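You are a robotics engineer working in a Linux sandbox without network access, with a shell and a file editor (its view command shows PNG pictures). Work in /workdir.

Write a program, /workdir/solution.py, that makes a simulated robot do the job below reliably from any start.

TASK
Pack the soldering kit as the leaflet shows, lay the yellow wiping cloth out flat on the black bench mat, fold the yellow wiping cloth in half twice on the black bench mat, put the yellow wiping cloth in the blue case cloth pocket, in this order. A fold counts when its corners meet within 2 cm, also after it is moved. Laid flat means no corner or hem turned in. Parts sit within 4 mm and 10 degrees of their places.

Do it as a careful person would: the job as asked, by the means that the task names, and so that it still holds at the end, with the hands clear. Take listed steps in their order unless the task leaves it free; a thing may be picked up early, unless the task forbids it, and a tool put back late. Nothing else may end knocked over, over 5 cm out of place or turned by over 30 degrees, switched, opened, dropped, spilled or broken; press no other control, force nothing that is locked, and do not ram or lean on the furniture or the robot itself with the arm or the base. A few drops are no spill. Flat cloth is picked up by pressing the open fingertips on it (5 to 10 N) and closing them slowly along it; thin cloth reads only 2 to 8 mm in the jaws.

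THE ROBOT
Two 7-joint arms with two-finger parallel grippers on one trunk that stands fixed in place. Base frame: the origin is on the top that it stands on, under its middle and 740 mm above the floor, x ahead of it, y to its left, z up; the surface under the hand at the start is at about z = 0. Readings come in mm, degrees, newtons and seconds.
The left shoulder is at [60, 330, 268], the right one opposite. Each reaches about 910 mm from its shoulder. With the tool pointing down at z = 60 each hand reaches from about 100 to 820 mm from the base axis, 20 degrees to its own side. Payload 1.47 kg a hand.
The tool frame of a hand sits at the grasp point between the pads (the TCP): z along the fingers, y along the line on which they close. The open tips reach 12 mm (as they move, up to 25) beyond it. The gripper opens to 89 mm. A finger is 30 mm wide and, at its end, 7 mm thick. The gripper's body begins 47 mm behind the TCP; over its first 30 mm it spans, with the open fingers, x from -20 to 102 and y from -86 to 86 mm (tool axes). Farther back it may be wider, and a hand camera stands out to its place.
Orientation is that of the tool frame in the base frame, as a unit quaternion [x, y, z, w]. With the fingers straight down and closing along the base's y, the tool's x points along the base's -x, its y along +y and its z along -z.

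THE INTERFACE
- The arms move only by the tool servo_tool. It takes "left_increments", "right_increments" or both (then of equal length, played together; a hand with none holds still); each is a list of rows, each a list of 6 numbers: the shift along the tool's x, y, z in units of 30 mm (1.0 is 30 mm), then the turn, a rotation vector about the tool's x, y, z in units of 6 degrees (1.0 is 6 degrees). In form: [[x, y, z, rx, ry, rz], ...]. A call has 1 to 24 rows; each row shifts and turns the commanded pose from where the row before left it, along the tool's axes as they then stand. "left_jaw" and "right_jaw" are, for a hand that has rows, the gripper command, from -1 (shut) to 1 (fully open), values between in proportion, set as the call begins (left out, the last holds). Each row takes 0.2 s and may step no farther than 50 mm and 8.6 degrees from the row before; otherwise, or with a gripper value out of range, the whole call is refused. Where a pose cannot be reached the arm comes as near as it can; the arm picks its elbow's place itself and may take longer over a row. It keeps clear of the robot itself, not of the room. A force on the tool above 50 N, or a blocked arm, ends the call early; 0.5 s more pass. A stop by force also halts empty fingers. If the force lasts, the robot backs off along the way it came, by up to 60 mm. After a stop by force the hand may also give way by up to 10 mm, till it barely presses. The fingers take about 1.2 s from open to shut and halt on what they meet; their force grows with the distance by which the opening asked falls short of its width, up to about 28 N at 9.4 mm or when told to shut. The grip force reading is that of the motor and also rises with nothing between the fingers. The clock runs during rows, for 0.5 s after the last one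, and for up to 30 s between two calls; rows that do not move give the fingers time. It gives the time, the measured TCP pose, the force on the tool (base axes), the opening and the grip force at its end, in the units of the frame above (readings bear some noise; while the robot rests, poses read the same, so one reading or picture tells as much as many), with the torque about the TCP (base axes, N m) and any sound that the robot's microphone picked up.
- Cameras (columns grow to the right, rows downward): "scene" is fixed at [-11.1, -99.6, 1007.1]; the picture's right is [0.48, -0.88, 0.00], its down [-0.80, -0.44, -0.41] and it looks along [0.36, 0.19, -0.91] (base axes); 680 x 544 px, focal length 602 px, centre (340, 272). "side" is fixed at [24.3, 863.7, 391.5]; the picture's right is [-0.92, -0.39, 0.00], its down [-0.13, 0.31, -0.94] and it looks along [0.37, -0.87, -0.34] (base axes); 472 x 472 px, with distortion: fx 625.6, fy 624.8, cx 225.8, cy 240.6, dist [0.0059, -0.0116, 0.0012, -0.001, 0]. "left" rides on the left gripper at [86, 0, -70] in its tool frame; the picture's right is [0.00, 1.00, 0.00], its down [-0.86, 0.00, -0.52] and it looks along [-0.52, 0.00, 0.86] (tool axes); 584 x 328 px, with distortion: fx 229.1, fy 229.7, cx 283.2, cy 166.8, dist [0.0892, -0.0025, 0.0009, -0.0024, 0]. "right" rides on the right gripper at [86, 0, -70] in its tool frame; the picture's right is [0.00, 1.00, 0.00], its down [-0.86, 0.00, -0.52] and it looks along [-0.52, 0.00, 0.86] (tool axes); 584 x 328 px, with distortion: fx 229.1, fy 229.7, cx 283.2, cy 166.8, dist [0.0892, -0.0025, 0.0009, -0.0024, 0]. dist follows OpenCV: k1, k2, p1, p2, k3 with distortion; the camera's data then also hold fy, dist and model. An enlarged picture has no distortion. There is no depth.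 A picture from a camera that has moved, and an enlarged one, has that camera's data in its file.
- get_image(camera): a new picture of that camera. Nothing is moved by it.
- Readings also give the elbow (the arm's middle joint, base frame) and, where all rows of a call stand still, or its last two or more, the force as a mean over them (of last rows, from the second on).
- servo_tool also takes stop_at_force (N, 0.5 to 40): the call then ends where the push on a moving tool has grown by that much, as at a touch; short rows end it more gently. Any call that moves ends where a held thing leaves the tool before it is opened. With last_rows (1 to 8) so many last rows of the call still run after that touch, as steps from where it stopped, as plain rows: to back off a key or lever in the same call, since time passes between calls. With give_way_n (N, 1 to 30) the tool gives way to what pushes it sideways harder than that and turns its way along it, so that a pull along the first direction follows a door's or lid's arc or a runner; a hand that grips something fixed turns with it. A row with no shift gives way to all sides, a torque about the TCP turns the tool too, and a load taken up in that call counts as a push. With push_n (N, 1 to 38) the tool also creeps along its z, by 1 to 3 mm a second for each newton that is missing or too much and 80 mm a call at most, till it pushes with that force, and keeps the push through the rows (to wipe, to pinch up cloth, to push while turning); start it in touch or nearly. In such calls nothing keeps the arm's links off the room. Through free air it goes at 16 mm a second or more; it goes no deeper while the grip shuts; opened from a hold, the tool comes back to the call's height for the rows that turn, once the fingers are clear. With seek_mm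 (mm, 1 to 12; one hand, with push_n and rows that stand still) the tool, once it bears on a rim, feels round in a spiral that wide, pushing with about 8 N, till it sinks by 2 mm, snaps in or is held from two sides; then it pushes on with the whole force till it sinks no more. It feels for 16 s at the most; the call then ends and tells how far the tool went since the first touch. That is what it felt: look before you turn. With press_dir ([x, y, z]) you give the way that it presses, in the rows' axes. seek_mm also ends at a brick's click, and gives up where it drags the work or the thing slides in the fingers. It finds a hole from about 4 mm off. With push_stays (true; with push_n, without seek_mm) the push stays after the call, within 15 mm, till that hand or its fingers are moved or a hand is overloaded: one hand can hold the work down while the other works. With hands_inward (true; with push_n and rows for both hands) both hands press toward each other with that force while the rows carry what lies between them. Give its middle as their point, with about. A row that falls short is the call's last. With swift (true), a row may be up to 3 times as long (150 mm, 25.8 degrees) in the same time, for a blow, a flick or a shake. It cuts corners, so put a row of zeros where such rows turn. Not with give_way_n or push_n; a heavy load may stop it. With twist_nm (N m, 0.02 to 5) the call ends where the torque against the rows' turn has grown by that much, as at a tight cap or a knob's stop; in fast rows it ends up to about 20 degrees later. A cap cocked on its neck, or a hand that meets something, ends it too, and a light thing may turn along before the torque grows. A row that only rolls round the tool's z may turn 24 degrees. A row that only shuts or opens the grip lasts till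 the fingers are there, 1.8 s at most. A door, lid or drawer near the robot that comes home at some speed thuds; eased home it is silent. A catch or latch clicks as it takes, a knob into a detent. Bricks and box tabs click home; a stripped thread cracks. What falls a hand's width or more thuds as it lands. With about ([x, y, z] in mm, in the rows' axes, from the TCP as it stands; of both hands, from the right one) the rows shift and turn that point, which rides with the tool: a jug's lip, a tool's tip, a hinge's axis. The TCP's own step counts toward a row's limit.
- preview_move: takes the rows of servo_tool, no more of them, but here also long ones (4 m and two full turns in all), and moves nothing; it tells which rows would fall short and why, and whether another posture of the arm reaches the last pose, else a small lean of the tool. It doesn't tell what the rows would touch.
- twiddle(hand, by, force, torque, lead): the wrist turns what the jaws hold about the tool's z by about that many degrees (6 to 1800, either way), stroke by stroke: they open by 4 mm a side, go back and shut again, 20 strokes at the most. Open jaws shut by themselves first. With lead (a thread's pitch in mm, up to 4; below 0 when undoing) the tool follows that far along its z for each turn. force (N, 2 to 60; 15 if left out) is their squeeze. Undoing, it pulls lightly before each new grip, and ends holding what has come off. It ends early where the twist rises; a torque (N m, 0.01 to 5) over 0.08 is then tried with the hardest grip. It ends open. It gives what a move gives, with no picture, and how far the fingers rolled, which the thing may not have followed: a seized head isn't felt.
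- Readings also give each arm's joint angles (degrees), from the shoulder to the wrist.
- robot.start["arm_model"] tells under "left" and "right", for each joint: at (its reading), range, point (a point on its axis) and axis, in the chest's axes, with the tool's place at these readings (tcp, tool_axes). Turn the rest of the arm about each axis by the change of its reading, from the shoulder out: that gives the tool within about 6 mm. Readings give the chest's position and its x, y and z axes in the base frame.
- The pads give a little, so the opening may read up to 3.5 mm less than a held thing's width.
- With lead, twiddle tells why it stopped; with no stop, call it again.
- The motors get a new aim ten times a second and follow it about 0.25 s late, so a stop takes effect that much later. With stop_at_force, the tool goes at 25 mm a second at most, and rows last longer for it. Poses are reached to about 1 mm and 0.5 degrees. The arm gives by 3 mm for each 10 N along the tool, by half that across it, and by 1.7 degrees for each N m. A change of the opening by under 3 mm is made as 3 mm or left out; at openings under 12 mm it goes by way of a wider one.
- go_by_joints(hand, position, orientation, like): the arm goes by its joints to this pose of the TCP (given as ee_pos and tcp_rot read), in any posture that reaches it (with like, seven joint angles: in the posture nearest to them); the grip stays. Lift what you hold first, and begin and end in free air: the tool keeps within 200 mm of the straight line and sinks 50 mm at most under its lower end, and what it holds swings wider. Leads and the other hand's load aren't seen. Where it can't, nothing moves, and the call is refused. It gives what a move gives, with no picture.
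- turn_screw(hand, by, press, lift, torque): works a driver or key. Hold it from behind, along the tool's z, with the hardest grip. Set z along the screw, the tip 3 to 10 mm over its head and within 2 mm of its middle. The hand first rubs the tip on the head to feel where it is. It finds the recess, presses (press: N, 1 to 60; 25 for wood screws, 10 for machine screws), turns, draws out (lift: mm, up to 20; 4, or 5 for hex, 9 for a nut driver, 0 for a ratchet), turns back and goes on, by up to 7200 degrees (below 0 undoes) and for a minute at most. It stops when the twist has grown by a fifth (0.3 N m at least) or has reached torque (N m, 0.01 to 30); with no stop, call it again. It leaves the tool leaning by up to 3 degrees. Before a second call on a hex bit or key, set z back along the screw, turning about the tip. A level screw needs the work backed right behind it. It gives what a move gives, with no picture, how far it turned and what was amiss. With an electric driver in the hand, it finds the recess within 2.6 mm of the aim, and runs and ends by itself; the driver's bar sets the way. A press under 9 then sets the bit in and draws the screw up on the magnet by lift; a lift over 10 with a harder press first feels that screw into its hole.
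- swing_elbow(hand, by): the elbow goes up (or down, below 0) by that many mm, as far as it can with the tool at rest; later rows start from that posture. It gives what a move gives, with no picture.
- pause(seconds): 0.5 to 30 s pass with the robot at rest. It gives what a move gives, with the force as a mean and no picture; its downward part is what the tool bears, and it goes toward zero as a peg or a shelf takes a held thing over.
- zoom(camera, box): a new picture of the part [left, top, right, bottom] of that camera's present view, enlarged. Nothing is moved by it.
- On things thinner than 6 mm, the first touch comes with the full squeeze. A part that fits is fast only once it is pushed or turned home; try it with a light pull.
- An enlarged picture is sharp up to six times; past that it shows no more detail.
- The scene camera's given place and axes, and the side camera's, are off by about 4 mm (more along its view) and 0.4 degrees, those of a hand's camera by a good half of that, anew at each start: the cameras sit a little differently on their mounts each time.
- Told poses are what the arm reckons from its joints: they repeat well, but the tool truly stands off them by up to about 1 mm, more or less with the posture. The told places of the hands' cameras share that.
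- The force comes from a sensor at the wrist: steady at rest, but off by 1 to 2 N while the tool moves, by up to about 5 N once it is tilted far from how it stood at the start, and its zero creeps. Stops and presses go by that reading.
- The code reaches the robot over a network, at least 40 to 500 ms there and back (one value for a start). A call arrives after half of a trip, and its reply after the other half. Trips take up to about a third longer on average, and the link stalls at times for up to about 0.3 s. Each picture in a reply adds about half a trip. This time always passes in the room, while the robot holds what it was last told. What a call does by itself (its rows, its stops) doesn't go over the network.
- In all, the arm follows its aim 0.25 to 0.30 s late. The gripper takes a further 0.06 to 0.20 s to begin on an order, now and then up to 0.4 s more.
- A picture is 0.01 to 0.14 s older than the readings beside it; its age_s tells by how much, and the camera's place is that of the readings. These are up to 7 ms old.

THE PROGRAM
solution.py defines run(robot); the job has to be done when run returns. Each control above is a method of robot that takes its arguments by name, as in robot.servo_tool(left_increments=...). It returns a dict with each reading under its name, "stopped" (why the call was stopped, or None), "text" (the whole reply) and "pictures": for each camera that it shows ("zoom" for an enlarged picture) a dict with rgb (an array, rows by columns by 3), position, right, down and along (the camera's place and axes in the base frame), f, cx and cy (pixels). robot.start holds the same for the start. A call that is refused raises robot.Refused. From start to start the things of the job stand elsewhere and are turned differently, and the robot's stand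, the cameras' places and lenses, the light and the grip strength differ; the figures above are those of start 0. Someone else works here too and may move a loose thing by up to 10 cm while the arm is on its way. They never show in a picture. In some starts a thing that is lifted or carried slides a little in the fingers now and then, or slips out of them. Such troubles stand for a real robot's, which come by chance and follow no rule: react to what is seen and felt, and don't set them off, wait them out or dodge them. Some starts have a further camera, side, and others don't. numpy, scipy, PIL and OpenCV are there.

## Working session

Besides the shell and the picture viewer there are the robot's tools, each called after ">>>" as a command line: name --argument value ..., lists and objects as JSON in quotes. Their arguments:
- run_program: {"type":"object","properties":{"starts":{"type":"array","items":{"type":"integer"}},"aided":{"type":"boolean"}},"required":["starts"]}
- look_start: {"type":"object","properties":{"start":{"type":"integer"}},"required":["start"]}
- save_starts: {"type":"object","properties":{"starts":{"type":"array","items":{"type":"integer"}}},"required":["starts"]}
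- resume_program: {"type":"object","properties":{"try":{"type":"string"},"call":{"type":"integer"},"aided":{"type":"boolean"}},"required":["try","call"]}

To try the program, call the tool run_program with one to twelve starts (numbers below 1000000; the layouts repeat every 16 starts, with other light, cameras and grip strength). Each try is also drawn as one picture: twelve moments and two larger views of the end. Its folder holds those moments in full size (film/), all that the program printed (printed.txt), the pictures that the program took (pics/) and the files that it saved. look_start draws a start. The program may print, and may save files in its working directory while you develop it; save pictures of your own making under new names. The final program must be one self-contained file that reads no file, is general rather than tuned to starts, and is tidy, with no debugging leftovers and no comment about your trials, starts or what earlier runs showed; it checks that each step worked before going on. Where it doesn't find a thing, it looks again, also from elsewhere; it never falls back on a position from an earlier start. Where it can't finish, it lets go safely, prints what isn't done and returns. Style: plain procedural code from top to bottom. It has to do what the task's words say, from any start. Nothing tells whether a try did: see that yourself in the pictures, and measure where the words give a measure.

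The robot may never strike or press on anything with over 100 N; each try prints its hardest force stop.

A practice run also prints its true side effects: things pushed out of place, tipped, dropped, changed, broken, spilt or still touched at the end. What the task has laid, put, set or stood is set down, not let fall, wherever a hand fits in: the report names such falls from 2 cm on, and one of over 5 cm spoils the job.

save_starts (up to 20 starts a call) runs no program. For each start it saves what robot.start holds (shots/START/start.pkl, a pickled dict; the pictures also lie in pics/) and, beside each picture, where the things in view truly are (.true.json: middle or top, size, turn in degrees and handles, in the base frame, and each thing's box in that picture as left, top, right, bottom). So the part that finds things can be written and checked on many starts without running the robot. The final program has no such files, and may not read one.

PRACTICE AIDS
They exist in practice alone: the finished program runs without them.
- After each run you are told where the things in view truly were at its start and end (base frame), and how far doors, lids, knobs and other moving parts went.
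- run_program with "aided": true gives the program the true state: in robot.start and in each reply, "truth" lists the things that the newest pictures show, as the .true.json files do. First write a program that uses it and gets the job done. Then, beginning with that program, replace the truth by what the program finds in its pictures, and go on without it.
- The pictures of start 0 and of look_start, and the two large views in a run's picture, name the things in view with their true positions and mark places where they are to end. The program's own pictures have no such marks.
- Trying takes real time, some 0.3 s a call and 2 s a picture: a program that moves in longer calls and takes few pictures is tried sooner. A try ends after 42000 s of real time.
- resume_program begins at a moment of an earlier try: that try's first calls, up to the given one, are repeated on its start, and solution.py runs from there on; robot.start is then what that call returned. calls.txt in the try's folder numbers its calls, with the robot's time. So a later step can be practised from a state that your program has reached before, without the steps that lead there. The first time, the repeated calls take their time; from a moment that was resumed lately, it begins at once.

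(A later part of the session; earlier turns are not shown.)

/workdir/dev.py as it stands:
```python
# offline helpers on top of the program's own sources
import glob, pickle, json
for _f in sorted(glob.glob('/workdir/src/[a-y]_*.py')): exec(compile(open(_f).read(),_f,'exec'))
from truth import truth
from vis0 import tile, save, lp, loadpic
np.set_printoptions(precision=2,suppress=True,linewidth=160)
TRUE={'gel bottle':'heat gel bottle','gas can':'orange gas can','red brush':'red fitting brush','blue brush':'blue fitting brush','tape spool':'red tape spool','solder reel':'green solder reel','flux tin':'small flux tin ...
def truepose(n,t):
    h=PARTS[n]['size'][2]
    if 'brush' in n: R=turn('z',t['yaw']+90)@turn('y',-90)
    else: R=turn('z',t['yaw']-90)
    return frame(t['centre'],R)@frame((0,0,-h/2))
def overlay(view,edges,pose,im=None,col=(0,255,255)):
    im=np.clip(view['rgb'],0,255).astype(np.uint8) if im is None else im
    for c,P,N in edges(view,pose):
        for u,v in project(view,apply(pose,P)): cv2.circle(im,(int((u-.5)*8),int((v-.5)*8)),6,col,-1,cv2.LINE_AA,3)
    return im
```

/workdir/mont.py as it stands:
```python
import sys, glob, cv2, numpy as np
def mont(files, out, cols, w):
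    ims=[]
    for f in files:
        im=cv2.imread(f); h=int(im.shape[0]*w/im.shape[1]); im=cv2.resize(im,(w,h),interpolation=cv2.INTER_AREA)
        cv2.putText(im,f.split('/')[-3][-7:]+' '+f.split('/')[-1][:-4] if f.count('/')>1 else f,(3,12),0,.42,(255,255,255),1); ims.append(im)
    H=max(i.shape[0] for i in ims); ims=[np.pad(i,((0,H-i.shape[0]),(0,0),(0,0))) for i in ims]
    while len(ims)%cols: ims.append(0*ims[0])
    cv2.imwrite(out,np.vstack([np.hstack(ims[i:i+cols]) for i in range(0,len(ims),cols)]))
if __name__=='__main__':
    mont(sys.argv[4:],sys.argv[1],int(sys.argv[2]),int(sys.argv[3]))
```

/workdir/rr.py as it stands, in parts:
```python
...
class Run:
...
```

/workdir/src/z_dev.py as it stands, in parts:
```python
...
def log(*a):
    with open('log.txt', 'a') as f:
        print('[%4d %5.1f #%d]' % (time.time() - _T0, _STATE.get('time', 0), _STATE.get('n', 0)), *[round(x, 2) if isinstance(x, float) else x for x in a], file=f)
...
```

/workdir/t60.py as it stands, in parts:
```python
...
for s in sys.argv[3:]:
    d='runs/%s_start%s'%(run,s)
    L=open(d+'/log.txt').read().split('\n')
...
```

View /workdir/v/m.png

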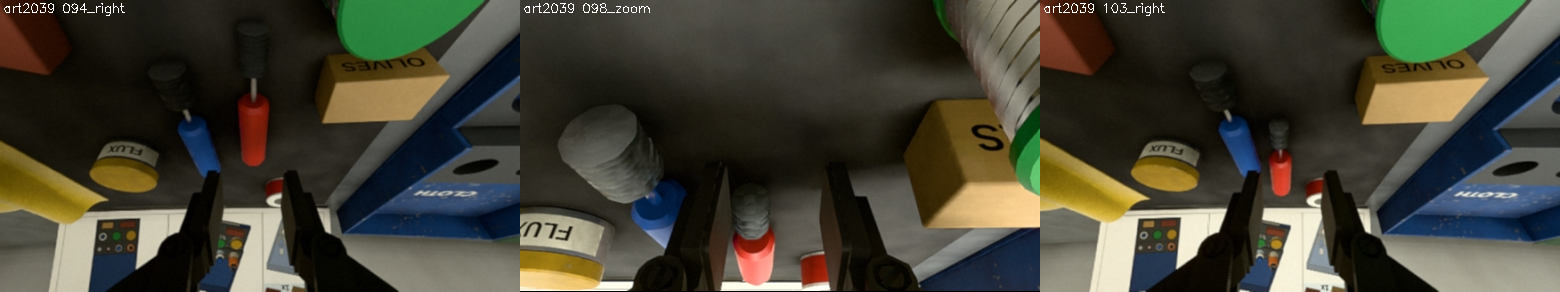

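```bash
cd /workdir && cat f3.py; for r in 038 041 042 048; do echo == $r; python3 f3.py $r; done
```

```text
import sys,re,glob,numpy as np,itertools
T=lambda l:np.array([list(map(int,c.split(','))) for c in re.findall(r'\[(-?\d+, -?\d+, -?\d+)\]',l.split(' T ')[1])])
D=lambda c:int(round(max(np.linalg.norm(a-b) for a,b in itertools.combinations(c,2))))
def rel(c): return ' '.join('%s(%3d %3d %2d)'%(n,*(c[k]-c[1])) for n,k in (('C',2),('D',3),('A',0)))+' =%2d'%D(c)
for d in sorted(sum([glob.glob('runs/%s_start*'%r) for r in sys.argv[1:]],[]),key=lambda d:(d[:8],int(d.split('start')[1]))):
    L=[l for l in open(d+'/log.txt').read().split('\n') if l]
    F=[k for k,l in enumerate(L) if 'FOLDED' in l]
    name=d[5:].replace('_start','_').ljust(8)
    if len(F)<2: print(name,[l for l in L if 'rewinding' not in l][-1][:100]); continue
    P=lambda a,b:','.join(re.search(r'\(([\d.]+),',l).group(1) for l in L[a:b] if 'pinched' in l)
    S=lambda a,b:'!'*sum('STOP' in l for l in L[a:b])
    last=[l for l in L[F[1]:] if '] cloth' in l]
    try: print(name,(P(F[0],F[1])+S(F[0],F[1])).ljust(8),rel(T(L[F[1]-1])),'|',(P(F[1],len(L))+S(F[1],len(L))).ljust(5),' | '.join(rel(T(l)) for l in last),'' if any('] DONE' in l for l in L) else 'X')
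    except Exception as e: print(name,'?',L[-1][:80])
== 038
038_66   4.0      C( -3 -14  7) D( 11  -7 -1) A( -2  -2 -1) =18 | 3.6   C(  0  13  2) D(-33 -10  6) A( 20   8 -3) =57 
038_69   4.1      C(  3 -14  1) D( 37  -9 -9) A(  5   1 -10) =39 | 11.5  C( 15  19 -1) D( -4  -7 -5) A( 20  -1 -5) =32 
038_77   3.5      C( 21 -18 -3) D( 24  -7 -11) A(  9  -1 -8) =28 | 10.9  C( -8  21  3) D(-20  -7 -4) A(  8   0 -4) =31 
038_81   8.4,3.3,3.5 C( 19  -3  4) D(-10 318 -2) A(-13 327  0) =332 |        X
038_88   [3499 960.0 #688] NOT DONE the olive box is not packed
038_95   4.9      C(  4  -7  6) D( 11   1 -2) A(  8   9 -1) =18 | 3.6   C(  6  16 -4) D(-43 -19 -3) A(-23 -20 -8) =60 
038_100  3.1      C(  0 -13  3) D(  6  -8 -3) A( -1  -4 -2) =13 | 3.1   C(  2  10  2) D(-21 -20 -1) A( -8 -24  0) =38 
038_102  4.0      C(  7 -16  2) D( 14  -6 -4) A(  0  -8 -4) =18 | 8.0   C(116  69 -41) D( 64  17 -34) A( 12   4  7) =141 
038_107  3.1      C(  0 -15  3) D( 10  -3 -2) A(  2  -2 -1) =16 | 3.6   C(  6  16 -2) D( -6   0 -4) A(  6   1 -4) =20 
038_115  4.4      C(  1  -7  3) D(  5  -1 -4) A(  2   4 -2) =12 | 3.2   C(  3  10  4) D(-21 -15  0) A(-10 -18  2) =35 
038_119  3.1      C( 13   9  0) D(-13 -17  9) A( 10   6 -3) =38 | 9.2   C( 84  52 -46) D( 80  36 -46) A(-12 -33  5) =138 X
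038_121  8.8,3.1  C(  3 -10  5) D(-11 -20  5) A( 10  -8 -1) =25 | 8.8   C( 85  40 -38) D( 64  18 -27) A(  3  -2 -1) =101 
== 041
041_1    5.5      C( 30  -2  0) D( 36   2 16) A( 38  16 21) =46 | 3.2   C( 29   0  0) D( 26  11 13) A( 32  23 17) =43 
041_22   9.9,3.6  C(  3 -14  0) D( -2 -20  2) A( 11   9 10) =33 | 9.9   C(  6  -8  1) D(  4 -10  4) A( 15   5 10) =20 
041_35   3.5      C( 31  -1  0) D( 29  -5  3) A( 36  15 19) =43 | 3.5   C( 34  10 -1) D( 32  15  5) A( 40  38  5) =55 
041_52   8.0,3.2  C(-10 -12  0) D(-19 -12 15) A(  7 -16 12) =27 | 11.2  C( -9  -5  1) D(-24   0 15) A(  5   6 19) =30 
041_69   3.1      C(  4  -8  0) D( -3  -5 14) A( -6  -2 23) =26 | 3.6   C(  6  -1  0) D(  3  12 10) A(  7  15 16) =23 
041_87   4.1      C( 13  -6  0) D( 18   2  4) A( 15   9 21) =27 | 4.9   C(  9  -7  0) D( 18  13  0) A( 20  23 17) =36 
041_105  4.8      C(  4 -10  0) D(-26   1  3) A(  5   5 24) =38 | 3.6   C(  3  -1  2) D(-27  14  3) A(  6  16  7) =34 
041_122  4.9      C(  3 -12  0) D(-26  -1  4) A(  1   0 12) =31 | 4.9   C(  5  -7  0) D(-15   8  4) A( 10  13 12) =27 
041_139  5.1      C(  2 -11  0) D(-13  -1  9) A( -2  11 28) =36 | 3.7   C(  4  -6  0) D( -7  13 14) A( 12  29 15) =39 
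041_156  8.1,8.7,3.6 C(  6  -7  1) D(  4 -19 11) A( 13  -3 10) =22 | 8.1   C(  5  -1  0) D(  8  -5  9) A( 19   3 13) =23 
041_174  4.9      C(  4 -10  0) D(-54  17  3) A(  8   3  5) =64 | 4.9   C(  2  -8  1) D(-52  20  2) A( 12  14  7) =64 
041_191  9.1,4.1  C(  3 -11  2) D( -6 -35  0) A(  5 -13 24) =36 | 2.9   C(  3  -2  2) D( -6 -27  0) A(  6 -12 18) =28 
== 042
042_2    [1759 640.5 #374] NOT DONE the solder reel is not packed
042_19   4.0      C(  4  -4  0) D(-13 -11 11) A(-12   4 19) =26 | 2.0   C(  3  -3  1) D(-18  -8 10) A(  0  20 15) =34 
042_37   [1589 592.4 #363] NOT DONE the solder reel is not packed
042_56   2.9      C(  2  -5  0) D(-19  -7  3) A(-22  -1 13) =28 | 4.0   C(  3  -3  1) D(-16  11  6) A(-14  11 12) =25 
042_70   1.9,2.8  C(  4   3  0) D( -2  12 14) A( -8  12 17) =23 | 9.9   C(  7  -1  0) D(  1  18  7) A( 15  36 11) =41 
042_91   3.2      C(  2  -5  0) D(-27 -18 14) A(-17  38 22) =57 | 4.1   C(  3  -1  1) D(-14   4  6) A( -6  11 11) =18 
042_103  4.9      C(  2  -8  0) D(-15  -4  7) A(-14   2 20) =27 | 5.2   C(  1  -6  1) D( -7  10  7) A( -2  14 15) =25 
042_121  3.1      C(  3  -2  1) D(-17 -13  5) A(-21   2 28) =36 | 3.1   C(  3  -3  1) D(-17  -5  6) A(-17   6 27) =34 
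042_140  2.1,3.1  C(  3  -7  0) D(-28  99 11) A(  1   4 18) =111 | 3.8   C(  4  -3  0) D(-26 105 10) A( 12  15  7) =113 
042_159  8.5,10.1,9.5,10.1 C(  2  -7  0) D( -8 330  9) A(-13 336  0) =343 |        X
042_173  2.3,3.6  C(  3  -5  0) D(-13  -9  6) A(-21   4 21) =33 | 3.6   C(  5   5  0) D(-11   5  7) A( -9  11 19) =24 
042_176  3.3      C( 32  -1  0) D( 23   1 10) A( 16  22 18) =33 | 10.3  C( 30   1  0) D( 23  17  8) A( 21  41 16) =49 
== 048
048_1920 3.1      C( 18   5 -2) D(-17 -13 -17) A(  0   6 -6) =42 | 5.3   C(  7   4  6) D(  1 -25 -2) A(  2   4 -2) =31 
048_1937 4.5      C( -1 -15  2) D(  5  -3 -5) A( -2   0 -4) =16 | 5.6   C(  1  -3 -2) D(  3 121 -11) A( -9 125 -10) =129 
048_1954 10.4     C(  4  -5  4) D(  7   5 -4) A(  3  12 -3) =18 | 4.7!  C( 10  -9  4) D( 11 136 -15) A(  4 147 -15) =157 
048_1971 31.5,9.5 C(-69 -141 -19) D(-17  34 -30) A(-28  14 -28) =183 | 5.5   C(-38 -109 -16) D(-33  16 -21) A(-46   1 -9) =125 
048_1988 4.1!     C(  2  -9  2) D(  4  -9 -9) A( -6 -12 -7) =15 | 8.8   C(  1  -2  9) D( 14   9 -7) A(  1  12 -7) =23 
048_2005 5.3      C(  0  -8  3) D(  7  -3 -6) A(  4   2 -1) =12 | 11.6  C(  2  -1  2) D(-60 -262 -2) A(-63 -244 -2) =269 X
048_2022 3.1!     C(  7  -2  5) D( 13 -20 -1) A(  5 -10  0) =24 | !      X
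048_2039 [1348 466.4 #258] NOT DONE the red brush is not packed
048_2057 4.0!     C( -3 -18  9) D(  9 -14 -1) A(-11 -21 -1) =24 | 3.2   C( -1 -14  2) D(-29 -248 -5) A( 56 -121 -3) =250 X
048_2074 0.0,9.2! C(  2 -11  5) D( 10   0 -13) A(  4   3 -9) =23 | 7.2   C( -3  -5 -11) D(  6  88 -21) A( -4  89 -21) =95 
048_2091 8.8      C(-54 -165  4) D(-48 -57  2) A(-53 -53  6) =174 |       C(-54 -150  4) D(-48 -42  2) A(-53 -38  6) =159 X
048_2111 7.5      C( 18 -18 -2) D(  4  -5 -8) A( -1  -2 -4) =26 | 5.6   C(  9 -24 10) D( 15  -8 -4) A( -3 -12 -1) =28 
```

```bash
cd /workdir && cat > f5.py <<'E'
# fold-2 pinches: reach against opening
import sys,re,glob
rows=[]
for d in sorted(sum([glob.glob('runs/%s_start*'%r) for r in sys.argv[1:]],[])):
    L=[l for l in open(d+'/log.txt').read().split('\n') if l]
    F=[k for k,l in enumerate(L) if 'FOLDED' in l]
    if not F: continue
    v=re.search(r'V (\{.*\})',L[0]); v=eval(v.group(1)) if v else {}
    seg=L[F[0]:F[1] if len(F)>1 else None]
    reach=None;n=0
    for l in seg:
        if '  length' in l: reach=float(l.split()[-1])
        if 'pinched' in l:
            o=float(re.search(r'\(([\d.]+),',l).group(1))
            r=reach if reach else (v.get('reach2') or v.get('W2',0)-6 or v.get('width2',0)-6 if n==0 else None)
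            rows.append((r or 0,o,d[5:8],n,v.get('step2')));n+=1
    if d.endswith(sorted(glob.glob(d[:8]+'_start*'))[0]): print(d,v)
rows.sort(key=lambda r:r[:2])
for n in (0,1):
    print('first' if n==0 else 'retry',' '.join('%d:%.1f(%s%s)'%(r[0],r[1],r[2][1:],{1:'s',0:'',None:''}[r[4]]) for r in rows if min(r[3],1)==n))
E
python3 f5.py 037 038 040 041 042 048; python3 f4.py 048
```

```text
runs/037_start10 {'roll': 3, 'short': 25, 'arc': 85, 'wipe': 0, 'wipez': 14, 'W2': 50}
runs/038_start100 {'roll': 3, 'short': 47, 'arc': 90, 'wipe': 30, 'wipez': 16, 'W2': 54, 'W3': 44, 'phi': 1}
runs/041_start1 {'last1': 0, 'last2': 3, 'last4': 0, 'short': 11, 'dx': 4, 'wipez': 21, 'reach1': 35, 'reach2': 37, 'reach4': 22, 'insets': (18, 18)}
runs/042_start103 {'last1': 0, 'last2': 3, 'last4': 0, 'short': 10, 'dx': -6, 'reach1': 35, 'reach2': 46, 'reach4': 20, 'insets': (60, 18), 'along': 18, 'in1': 24}
runs/048_start1920 {'short': 0, 'dx': 0, 'dy': 0, 'mid': 2, 'reach1': 35, 'reach2': 38, 'step2': 1, 'jam': 11, 'reach4': 44, 'along4': 62, 'insets': (60, 18)}
048_1920 l n2 x134.7 y  18 o  42 F  14 armx  -8 army   3 | shut F[-1  0  2] o 2.4  mis  19
048_2057 l n1 x136.7 y  19 o  42 F  11 armx  -4 army   3 | shut F[ 0  1 11] o 2.0  mis -13
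048_1971 r n1 x129.9 y  16 o  42 F   8 armx -20 army  12 | shut F[-1  1  6] o 2.5  mis  -8
048_1920 r n1 x134.7 y  21 o  41 F  11 armx  -9 army  17 | shut F[1 1 1] o 2.4  mis  -7
048_1971 l n1 x131.1 y  22 o  43 F  15 armx -20 army   6 | shut F[-2 -1  8] o 2.5  mis  -6
048_1937 r n1 x133.1 y  19 o  42 F   8 armx  -7 army   5 | shut F[1 0 6] o 2.4  mis  -5
048_2022 l n1 x138.2 y  18 o  42 F  10 armx -12 army   6 | shut F[ 0 -1  6] o 2.4  mis  -5
048_2022 r n1 x136.7 y  22 o  42 F  11 armx  -6 army   5 | shut F[0 0 2] o 2.4  mis  -5
048_2074 l n1 x133.8 y  21 o  42 F  10 armx -11 army   5 | shut F[ 1 -1  6] o 2.3  mis  -5
048_2074 r n1 x134.2 y  19 o  42 F  11 armx -14 army   8 | shut F[2 0 4] o 2.3  mis  -5
048_2091 l n1 x132.0 y  21 o  42 F   9 armx -11 army  16 | shut F[0 1 7] o 2.3  mis  -5
048_2111 l n1 x136.0 y  21 o  41 F   8 armx  -7 army   8 | shut F[-1  1  9] o 2.3  mis  -5
048_2111 r n1 x135.8 y  19 o  42 F  11 armx -13 army   7 | shut F[2 1 4] o 2.3  mis  -5
048_1937 l n1 x133.5 y  19 o  41 F  11 armx   4 army   9 | shut F[ 1 -1  4] o 2.4  mis  -4
048_1954 l n1 x137.1 y  21 o  41 F  12 armx  -2 army   2 | shut F[ 0 -1  8] o 2.3  mis  -4
048_1954 r n1 x136.5 y  21 o  41 F  10 armx  -8 army   9 | shut F[1 1 7] o 2.3  mis  -4
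048_1988 l n1 x133.9 y  21 o  42 F  11 armx -12 army   3 | shut F[ 0 -1  7] o 2.4  mis  -4
048_1988 r n1 x132.1 y  21 o  42 F  11 armx -16 army  11 | shut F[1 1 3] o 2.4  mis  -4Traceback (most recent call last):
  File "/workdir/f5.py", line 20, in <module>
    print('first' if n==0 else 'retry',' '.join('%d:%.1f(%s%s)'%(r[0],r[1],r[2][1:],{1:'s',0:'',None:''}[r[4]]) for r in rows if min(r[3],1)==n))
                                       ~~~~~~~~^^^^^^^^^^^^^^^^^^^^^^^^^^^^^^^^^^^^^^^^^^^^^^^^^^^^^^^^^^^^^^^^^^^^^^^^^^^^^^^^^^^^^^^^^^^^^^^^^
  File "/workdir/f5.py", line 20, in <genexpr>
    print('first' if n==0 else 'retry',' '.join('%d:%.1f(%s%s)'%(r[0],r[1],r[2][1:],{1:'s',0:'',None:''}[r[4]]) for r in rows if min(r[3],1)==n))
                                                                                    ~~~~~~~~~~~~~~~~~~~~^^^^^^
KeyError: 10
```

```bash
cd /workdir && sed -i "s/{1:'s',0:'',None:''}\[r\[4\]\]/'s' if r[4] else ''/; s/v.get('width2',0)-6 if n==0 else None/0 if n==0 else 0/; s/(v.get('reach2') or v.get('W2',0)-6/(v.get('reach2') or v.get('W2',6)-6/" f5.py && python3 f5.py 037 038 040 041 042 048 | tail -2; python3 f1.py 2>/dev/null | head -0; grep -h "FOLDED" -B1 runs/048_start*/log.txt | grep "cloth" | awk 'NR%2==1' | head -0; cat > f6.py <<'E'
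# fold 1: corners A-D and B-C
import sys,re,glob,numpy as np
T=lambda l:np.array([list(map(int,c.split(','))) for c in re.findall(r'\[(-?\d+, -?\d+, -?\d+)\]',l.split(' T ')[1])])
for d in sorted(sum([glob.glob('runs/%s_start*'%r) for r in sys.argv[1:]],[]),key=lambda d:(d[:8],int(d.split('start')[1]))):
    L=[l for l in open(d+'/log.txt').read().split('\n') if l]
    F=[k for k,l in enumerate(L) if 'FOLDED' in l]
    if not F or ' T ' not in L[F[0]-1]: continue
    v=eval(re.search(r'V (\{.*\})',L[0]).group(1)); c=T(L[F[0]-1])
    print(d[5:].replace('_start','_'),{k:v[k] for k in ('dy','mid','phi') if k in v},'A-D',c[0]-c[3],'B-C',c[1]-c[2],'D',c[3],'C',c[2])
E
python3 f6.py 048
```

```text
first 32:1.9(42) 32:2.1(42) 32:2.3(42) 32:2.9(42) 32:3.1(42) 37:4.8(41) 37:5.5(41) 37:8.0(41) 37:8.1(41) 37:3.1(48s) 38:0.0(48) 38:3.1(48s) 38:31.5(48) 40:3.1(38) 40:4.4(38) 40:8.8(38) 41:3.1(41) 41:4.9(41) 41:4.9(41) 41:9.9(41) 42:4.0(48s) 42:5.3(48) 42:10.4(48s) 44:3.1(37) 44:3.2(37) 44:3.2(37) 44:3.5(38) 44:4.0(38) 44:4.1(38) 44:4.9(38) 44:8.4(38) 44:10.0(37) 45:3.5(41) 45:4.1(41) 45:5.1(41) 45:9.1(41) 46:3.2(42) 46:3.3(42) 46:4.0(42) 46:4.1(48) 46:4.5(48s) 46:4.9(42) 46:8.5(42) 48:3.1(38) 48:3.1(38) 48:3.2(40s) 48:3.2(40s) 48:3.3(40s) 48:3.6(40s) 48:4.0(38) 48:4.4(40s) 48:4.8(40s) 48:8.3(40s) 48:9.2(40s) 52:7.5(48s) 52:8.8(48s) 62:3.2(37) 62:5.2(37) 62:5.5(37)
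retry 0:3.1(38) 0:3.2(41) 0:3.3(38) 0:3.5(38) 0:3.6(41) 0:3.6(41) 0:4.0(40s) 0:4.1(41) 0:5.3(40s) 0:8.7(41) 0:9.5(40s) 28:3.1(42) 28:9.5(42) 28:10.1(42) 28:10.1(42) 31:2.8(42) 32:3.6(42) 35:9.5(48) 40:9.2(48)
048_1920 {'dy': 0, 'mid': 2} A-D [19 20 15] B-C [-7 18  0] D [-13 147   5] C [ -11 -184   12]
048_1937 {'dy': 0, 'mid': 4} A-D [-4  6  2] B-C [-5  9  2] D [-12 158   3] C [ -12 -178    9]
048_1954 {'dy': 10, 'mid': 2} A-D [-4  8  1] B-C [-4 11  1] D [-12 166   3] C [ -12 -171    9]
048_1971 {'dy': -10, 'mid': 4} A-D [-6 -4  3] B-C [-8  3 15] D [-10 150   3] C [  14 -180    3]
048_1988 {'dy': 0, 'mid': 2} A-D [-4  6  5] B-C [-4  8  1] D [ -5 159   3] C [ -13 -177   10]
048_2005 {'dy': 0, 'mid': 4} A-D [-3  5  6] B-C [-3  7  2] D [-11 157   3] C [ -15 -180    9]
048_2022 {'dy': 10, 'mid': 4} A-D [-5 11  2] B-C [-5 11  1] D [ -4 163   3] C [ -12 -173   10]
048_2057 {'dy': 0, 'mid': 4} A-D [-13   2   6] B-C [-4  9  2] D [ -3 160   3] C [ -14 -179    9]
048_2074 {'dy': 0, 'mid': 2} A-D [-5  4  3] B-C [-5  8  2] D [-11 159   3] C [ -12 -178   10]
048_2091 {'dy': 0, 'mid': 4} A-D [-5  4  5] B-C [-3  4  1] D [-12 158   3] C [ -12 -179   10]
048_2111 {'dy': 0, 'mid': 2} A-D [-5  3  5] B-C [-5  7  1] D [-12 159   3] C [ -10 -179    9]
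```

```bash
cd /workdir && cat t60.py; cat > t61.py <<'E'
# crops of the fingertips in hand pictures at log keys: t61.py RUN key starts...
from rr import *
run,key=sys.argv[1:3]; tiles=[]
for s in sys.argv[3:]:
    r=Run('%s_start%s'%(run,s))
    hits=[(n,t) for n,t in r.log if t.strip().startswith(key)]
    for n,t in hits:
        c,f=r.pics[n]; im=cv2.imread(f+'.png'); o=[t for m,t in r.log if 'pinched' in t and m<=n][-1]
        im=cv2.resize(im[130:270,213:353],(308,308),interpolation=cv2.INTER_CUBIC)
        im=(255*(im/255.)**.7).astype(np.uint8)
        cv2.putText(im,s+' '+re.search(r'\(([\d.]+)',o).group(1),(3,14),0,.55,(255,255,255),2); tiles.append(im)
while len(tiles)%5: tiles.append(0*tiles[0])
cv2.imwrite('v/m.png',np.vstack([np.hstack(tiles[i:i+5]) for i in range(0,len(tiles),5)]))
E
python3 t61.py 048 up 1954 2091 2111 2074 1920 1937 1988 2005 2022 2057
```

```text
import sys,glob,re
from mont import mont
run=sys.argv[1]; keys=sys.argv[2].split(','); out=[]
import rr
for s in sys.argv[3:]:
    d='runs/%s_start%s'%(run,s)
    L=open(d+'/log.txt').read().split('\n')
    calls=[l for l in open(d+'/spy.txt') if re.match(r'#\d+ (get_image|zoom)',l)]
    nums=[int(l.split()[0][1:]) for l in calls]
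    import os
    pics=sorted(glob.glob(d+'/pics/*.png'),key=lambda f:int(os.path.basename(f).split('_')[0]))
    pics=[p for p in pics if not os.path.basename(p).startswith('000')][-len(nums):]
    for k in keys:
        name,idx=(k.split(':')+['-1'])[:2]
        ls=[l for l in L if re.search(r'\] +'+name+r' (T|\[)',l)]
        try:
            n=int(re.search(r'#(\d+)',ls[int(idx)]).group(1)); out.append(pics[max(i for i,m in enumerate(nums) if m<=n)])
        except Exception: out.append(pics[0])
mont(out,'v/m.png',int(os.environ.get('C',len(keys))),int(os.environ.get('W',330)))Traceback (most recent call last):
  File "/workdir/t61.py", line 3, in <module>
    run,key=sys.argv[1:3]; tiles=[]
            ^^^
NameError: name 'sys' is not defined. Did you forget to import 'sys'?
```

View /workdir/v/m.png

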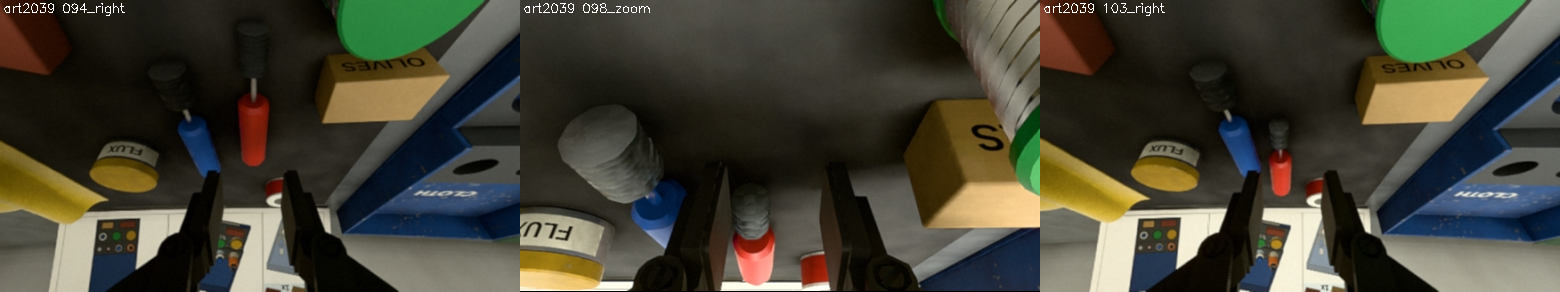

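```bash
cd /workdir && sed -i '2a import sys' t61.py && python3 t61.py 048 up 1954 2091 2111 2074 1920 1937 1988 2005 2022 2057
```

```text
(no output)
```

View /workdir/v/m.png

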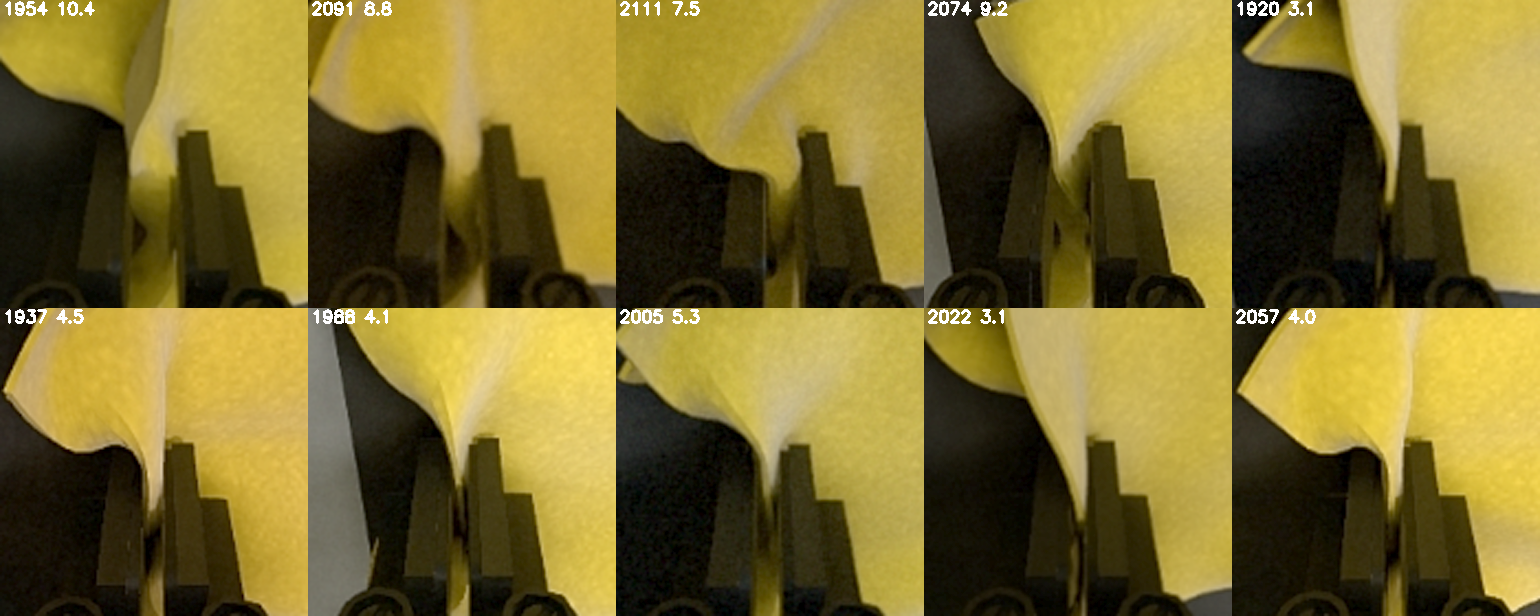

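```bash
cd /workdir && C=4 W=400 python3 t60.py 048 held:-1,FOLDED:1 2057 1988 1954 2022 2005 1937; grep -h "held\|  up" runs/048_start{2057,1988,1954,2022,2005,1937}/log.txt | cut -c18-140
```

```text
   OFF stopped in row 5 (right hand): the held thing left the tool; the commanded pose is now the measured one [281.5  19.9
   up T [[-23, 152, 8], [6, -169, 41], [8, -166, 33], [-3, 160, 3]] 0.47
   held [ 48.7 118.3] T [[-23, 153, 8], [-6, 99, 37], [-10, 102, 32], [-3, 160, 3]] 0.24
   OFF stopped in row 13 (right hand): the held thing left the tool; the commanded pose is now the measured one [287.6  90.
   up T [[-15, 147, 9], [-6, -184, 23], [-1, -181, 17], [-6, 152, 3]] 0.48
   held [ 53.7 114.5] T [[-16, 149, 9], [0, 95, 35], [2, 98, 24], [-6, 152, 3]] 0.25
  OFF stopped in row 5 (left hand): the held thing left the tool; the commanded pose is now the measured one [352.7 -47.  1
  OFF stopped in row 6 (left hand): the held thing left the tool; the commanded pose is now the measured one [350.5 -45.6 1
   up T [[-16, 172, 5], [-3, -135, 51], [4, -164, 28], [-12, 166, 3]] 0.49
   held [ 46.  127.5] T [[-16, 173, 6], [6, 153, 9], [22, 101, 45], [-12, 166, 3]] 0.27
   up T [[-12, 171, 5], [-13, -152, 41], [3, -164, 31], [-4, 163, 3]] 0.49
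   held [ 54.7 131.5] T [[-12, 172, 5], [-13, 154, 40], [19, 107, 46], [-4, 163, 3]] 0.26
   up T [[-14, 160, 9], [0, -164, 36], [11, -166, 28], [-11, 157, 3]] 0.48
   held [ 50.3 117.1] T [[-14, 161, 8], [-5, 92, 34], [-5, 88, 20], [-11, 157, 3]] 0.26
   up T [[-18, 160, 7], [5, -160, 49], [15, -162, 35], [-12, 158, 3]] 0.46
   held [ 48.4 114.4] T [[-19, 162, 5], [-7, 92, 42], [-8, 91, 32], [-12, 159, 3]] 0.27
```

View /workdir/v/m.png

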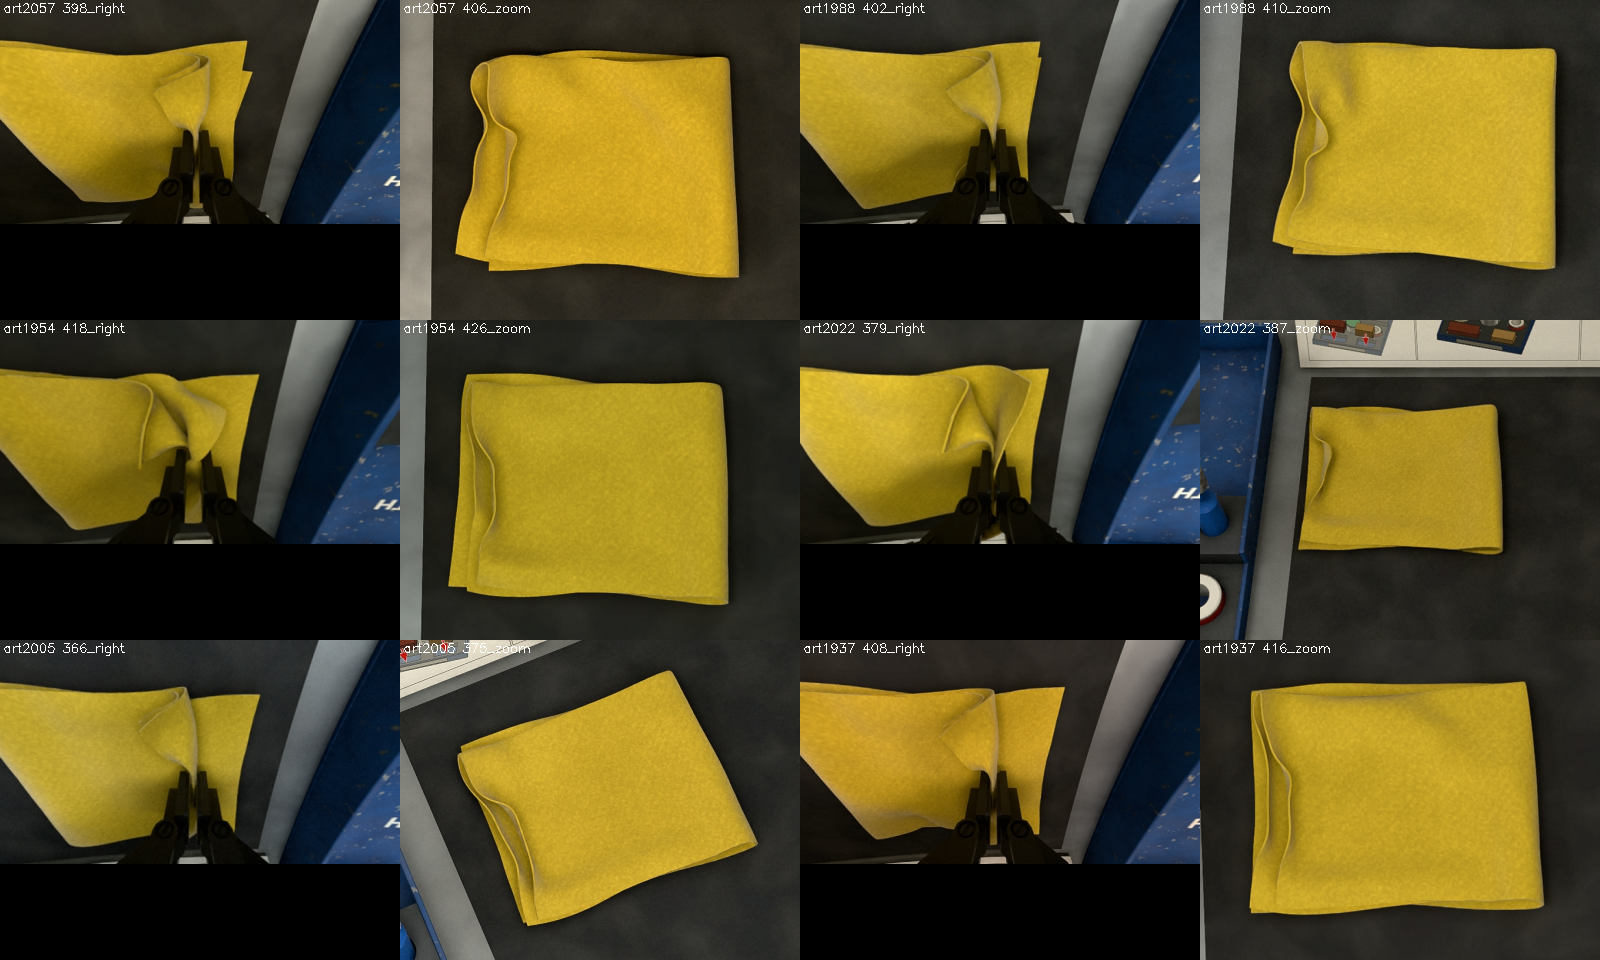

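```bash
cd /workdir && cat > f7.py <<'E'
# the calls of the pinches in which a stop came: f7.py RUN starts
import sys,re
run=sys.argv[1]
for s in sys.argv[2:]:
    d='runs/%s_start%s'%(run,s); S={int(l.split()[0][1:]):l for l in open(d+'/spy.txt')}
    for l in open(d+'/log.txt'):
        if 'STOP' in l:
            n=int(re.search(r'#(\d+)',l).group(1)); h='left' if 'left' in l else 'right'
            print(s,l.split('] ')[1].strip(), re.search(r'stopped[^|]*',S[n]).group(0)[:150])
            for k in range(n-4,n+2):
                g=lambda key:(re.search(h+'_'+key+r': (\[[^\]]*\]|[-\d.]+)',S[k]) or [0,''])[1]
                if 'push_n' in S[k]: print('   ',k,g('ee_pos'),'F',g('force'),'M',g('ft_torque'),'o',g('opening'),g('grasp_force'))
E
python3 f7.py 048 1988 2022 2057 2074 1954; grep -c STOP runs/048_start*/log.txt | tr '\n' ' '
```

```text
1988 STOP in pinch 0 {'right': 9.7} stopped in row 3 (right hand): the force on the tool passed its limit at 54 N (the readings are from after the stop); the commanded pose is now the me
    355 [372.4, -159.1, 24.9] F [-5.3, -2.5, 12.0] M [-0.14, 0.0, -0.01] o 54.0 2.7
    356 [375.4, -159.5, 29.2] F [0.7, 0.0, 4.5] M [0.05, -0.2, -0.02] o 9.7 2.6
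2022 STOP in pinch 18.48 {'right': 16.1} stopped in row 1 (right hand): the held thing left the tool; the commanded pose is now the measured one

    329 [380.3, -156.2, 26.7] F [-4.3, -1.3, 10.7] M [-0.19, 0.06, -0.03] o 44.4 1.8
    330 [380.4, -157.7, 27.0] F [-4.0, -7.4, 12.3] M [-0.49, 0.0, -0.09] o 40.2 5.6
    331 [380.3, -150.9, 28.1] F [-0.8, -6.9, 8.2] M [-0.36, 0.03, 0.04] o 32.9 3.3
    332 [380.2, -146.9, 28.5] F [-1.0, -5.3, 7.2] M [-0.23, 0.02, 0.03] o 24.8 2.3
    333 [378.9, -144.9, 28.5] F [-0.3, 0.0, 0.9] M [-0.05, -0.04, 0.01] o 16.1 0.2
    334 [379.5, -147.8, 28.6] F [-6.0, -9.9, 14.8] M [-0.43, 0.03, -0.11] o 12.2 4.3
2022 STOP in pinch 19.96 {'left': 41.3} stopped in row 1 (left hand): the force on the tool passed its limit at 61 N (the readings are from after the stop); the commanded pose is now the mea
    352 [389.4, 167.1, 25.2] F [-2.1, -1.0, 7.7] M [-0.24, 0.04, -0.06] o 52.5 2.1
    353 [389.3, 168.7, 25.9] F [-2.5, 6.2, 11.2] M [-0.05, 0.1, -0.13] o 47.2 10.3
    354 [389.5, 170.4, 26.3] F [0.0, 23.8, 10.4] M [0.08, -0.24, -0.44] o 44.1 21.5
    355 [389.5, 170.4, 26.6] F [5.0, 44.5, 6.9] M [1.16, -0.23, -0.71] o 44.8 23.7
    356 [389.4, 171.7, 27.8] F [-0.4, 1.2, 2.0] M [0.05, 0.05, -0.02] o 41.3 0.1
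runs/048_start1920/log.txt:0 runs/048_start1937/log.txt:0 runs/048_start1954/log.txt:1 runs/048_start1971/log.txt:0 runs/048_start1988/log.txt:1 runs/048_start2005/log.txt:0 runs/048_start2022/log.txt:2 runs/048_start2039/log.txt:0 runs/048_start2057/log.txt:1 runs/048_start2074/log.txt:1 runs/048_start2091/log.txt:0 runs/048_start2111/log.txt:0 Traceback (most recent call last):
  File "/workdir/f7.py", line 12, in <module>
    if 'push_n' in S[k]: print('   ',k,g('ee_pos'),'F',g('force'),'M',g('ft_torque'),'o',g('opening'),g('grasp_force'))
                   ~^^^
KeyError: 357
```

```bash
cd /workdir && sed -i "s/if 'push_n' in S\[k\]/if 'push_n' in S.get(k,'')/; s/\[:150\])/[:90])/" f7.py; python3 f7.py 048 2057 2074 1954; echo; grep -h "push_n" runs/048_start1937/spy.txt | tail -14 | python3 -c "
import sys,re
for l in sys.stdin:
    h='left' if 'left_increments' in l else 'right'
    g=lambda key:(re.search(h+'_'+key+r': (\[[^\]]*\]|[-\d.]+)',l) or [0,''])[1]
    print(l.split()[0],l.split()[5],g('ee_pos'),'F',g('force'),'M',g('ft_torque'),'o',g('opening'),g('grasp_force'))"
```

```text
2057 STOP in pinch 26.56 {'right': 26.8} stopped in row 1 (right hand): the force on the tool passed its limit at 57 N (the reading
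    345 [376.2, -161.7, 26.0] F [-5.7, -2.4, 12.2] M [-0.2, -0.07, 0.04] o 49.6 2.8
    346 [376.2, -163.8, 26.9] F [-5.0, -14.4, 14.3] M [-0.49, -0.16, 0.23] o 44.8 11.2
    347 [376.1, -165.4, 27.3] F [-2.6, -33.9, 16.0] M [-0.83, -0.14, 0.39] o 40.8 19.7
    348 [378.3, -163.2, 29.1] F [-1.1, -0.9, 8.6] M [-0.08, -0.05, 0.03] o 26.8 0.0
    349 [376.2, -153.6, 28.7] F [-1.7, -12.3, 13.0] M [-0.46, -0.2, -0.15] o 20.4 5.7
2074 STOP in pinch 0 {'right': 9.5} stopped in row 3 (right hand): the force on the tool passed its limit at 50 N (the reading
    351 [358.8, -164.2, 25.7] F [-4.8, -2.8, 12.9] M [-0.15, 0.13, -0.06] o 48.4 2.7
    352 [360.3, -151.4, 28.5] F [0.7, 0.2, 2.0] M [0.09, -0.04, -0.01] o 9.5 19.8
1954 STOP in pinch 21.56 {'left': 21.3} stopped in row 1 (left hand): the held thing left the tool; the commanded pose is now the 
    389 [365.5, 147.1, 24.9] F [-2.4, 1.7, 6.5] M [0.1, 0.06, 0.06] o 60.3 1.6
    390 [365.8, 146.1, 26.8] F [-0.9, 6.8, 10.4] M [0.39, 0.08, -0.04] o 52.5 4.8
    391 [365.2, 140.4, 28.3] F [-0.2, 10.3, 10.9] M [0.39, -0.05, 0.04] o 43.2 5.8
    392 [364.1, 134.3, 29.1] F [0.6, 6.8, 8.6] M [0.31, 0.04, -0.03] o 30.7 3.0
    393 [363.6, 132.6, 29.9] F [-0.2, -0.1, 0.9] M [-0.02, -0.01, 0.02] o 21.3 0.1
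    394 [364.3, 130.4, 29.3] F [-1.6, 4.4, 6.5] M [0.04, 0.0, 0.04] o 12.0 2.2

#356 585.1 [377.5, -158.9, 25.2] F [-4.1, -2.0, 12.1] M [-0.23, 0.14, -0.03] o 53.6 2.7
#357 586.6 [378.3, -157.0, 26.5] F [-2.2, -4.4, 11.2] M [-0.36, 0.1, -0.08] o 46.1 3.1
#358 588.1 [378.1, -152.9, 27.4] F [0.0, -7.0, 10.2] M [-0.37, 0.07, 0.04] o 37.6 4.2
#359 589.6 [377.1, -147.8, 28.4] F [-0.1, -7.4, 10.7] M [-0.33, 0.1, 0.03] o 29.1 3.5
#360 591.1 [376.4, -145.2, 28.4] F [0.1, -7.0, 8.2] M [-0.22, -0.01, -0.04] o 20.3 2.8
#361 592.6 [375.9, -140.1, 28.5] F [-1.7, -3.5, 7.4] M [-0.1, 0.0, -0.05] o 11.5 2.8
#362 594.3 [377.9, -138.2, 27.8] F [-0.6, -2.7, 5.1] M [-0.03, 0.0, 0.02] o 4.5 21.1
#379 627.4 [348.9, 142.5, 26.2] F [-1.8, 0.7, 7.3] M [0.18, 0.21, 0.07] o 52.0 1.2
#380 628.9 [348.9, 140.7, 27.4] F [-0.2, 4.9, 8.9] M [0.39, 0.13, 0.01] o 45.6 3.7
#381 630.4 [348.4, 136.7, 28.6] F [2.0, 9.1, 10.1] M [0.43, 0.2, -0.13] o 37.6 4.9
#382 632.0 [346.7, 132.6, 29.2] F [0.4, 8.2, 9.8] M [0.38, 0.14, -0.04] o 29.1 3.5
#383 633.5 [346.8, 128.7, 29.5] F [-2.6, 5.0, 8.5] M [0.19, 0.04, 0.07] o 20.0 1.7
#384 635.0 [348.1, 127.4, 29.1] F [-0.2, 3.0, 5.2] M [0.03, 0.09, -0.02] o 11.2 3.0
#385 636.7 [348.7, 125.4, 29.0] F [1.0, 4.3, 6.4] M [-0.01, 0.09, -0.03] o 6.7 21.1
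```

```bash
cd /workdir
python3 - <<'E'
from ed import *
g='g_cloth.py'
import inspect; print(inspect.getsource(sub), inspect.getsource(between))
E
grep -n "def mask" -A22 src/b_vision.py; grep -n "def sample" -A6 src/b_vision.py; sed -n 1,60p src/a_head.py
```

```text
def sub(f,a,b,n=1):
    f='/workdir/src/'+f; s=open(f).read(); assert a in s,(f,a); open(f,'w').write(s.replace(a,b) if n==0 else s.replace(a,b,n))
 def between(f,a,b,new):
    f='/workdir/src/'+f; s=open(f).read(); i=s.index(a); j=s.index(b,i) if b else len(s); open(f,'w').write(s[:i]+new+s[j:])

53:def mask(view, colour):
54-    """How much each pixel has the colour; a clear difference amounts to about 1."""
55-    if colour not in view['masks']:
56-        rgb = view['rgb']
57-        top, low = rgb.max(2), rgb.min(2)
58-        if colour in ('white', 'steel'):
59-            value = np.log(low + 10) / 1.3
60-        elif colour == 'black':
61-            value = -np.log(top + 10) / 1.3
62-        elif colour == 'mat':
63-            value = ramp(-top / (np.percentile(top, 6) + 5), -1.4, .4)
64-        elif colour == 'not foam':
65-            red = rgb[..., 0] - 0.6 * np.maximum(rgb[..., 2] - rgb[..., 0], 0)
66-            value = -np.sqrt(np.maximum(red, 14)) / 3.5
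67-        else:
68-            hue, tolerance = COLOURS[colour]
69-            off = np.abs((cv2.cvtColor(rgb, cv2.COLOR_RGB2HSV)[..., 0] - hue + 180) % 360 - 180)
70-            value = ramp(-off, -tolerance, 6) * ramp((top - low) / (top + 40), .26, .16)
71-        view['masks'][colour] = value.astype(np.float32)
72-    return view['masks'][colour]
73-
74-
75-def sample(image, pixels):
75:def sample(image, pixels):
76-    return map_coordinates(image, [pixels[..., 1] - .5, pixels[..., 0] - .5], order=1, mode='nearest')
77-
78-
79-def bench_map(view, image, corner, shape, step, height):
80-    """The picture laid onto a level plane: rows run along x and columns along y."""
81-    points = lattice(np.arange(shape[0]) * step + corner[0], np.arange(shape[1]) * step + corner[1], [height])
"""Packs the soldering kit, lays the wiping cloth flat, folds it twice and stows it.

Lengths are in mm and angles in degrees. A thing's pose is a 4 x 4 matrix. A hand's
stance is (x, y, z, yaw, tilt, roll): at zero the fingers point down and the hand camera
is on the robot's side; a positive tilt raises the camera.
"""
import functools
import itertools
import math

import cv2
import numpy as np
from scipy.ndimage import gaussian_filter1d, map_coordinates
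from scipy.optimize import least_squares
from scipy.spatial import KDTree
from scipy.spatial.transform import Rotation


# ---------------------------------------------------------------- geometry

def turn(axis, degrees):
    return Rotation.from_euler(axis, degrees, degrees=True).as_matrix()


def frame(place=(0, 0, 0), rotation=np.eye(3)):
    pose = np.eye(4)
    pose[:3, :3], pose[:3, 3] = rotation, place
    return pose


def apply(pose, points):
    return np.asarray(points, float) @ pose[:3, :3].T + pose[:3, 3]


def nudge(steps):
    """The pose for a small shift and rotation vector, or the poses for rows of them."""
    poses = np.zeros(steps.shape[:-1] + (4, 4)) + np.eye(4)
    poses[..., :3, :3] = Rotation.from_rotvec(steps[..., 3:], degrees=True).as_matrix()
    poses[..., :3, 3] = steps[..., :3]
    return poses


def heading(pose):
    return math.degrees(math.atan2(pose[1, 0], pose[0, 0]))


def unit(vectors):
    return vectors / (np.linalg.norm(vectors, axis=-1, keepdims=True) + 1e-9)


def lattice(*axes):
    return np.stack(np.meshgrid(*axes, indexing='ij'), -1).reshape(-1, len(axes)).astype(float)


def lathe(*rings):
    """Vertices of a round body from its (height, radius) rings."""
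    a = np.linspace(0, 2 * np.pi, 32, endpoint=False)
    return np.vstack([np.c_[r * np.cos(a), r * np.sin(a), 0 * a + z] for z, r in rings])
```

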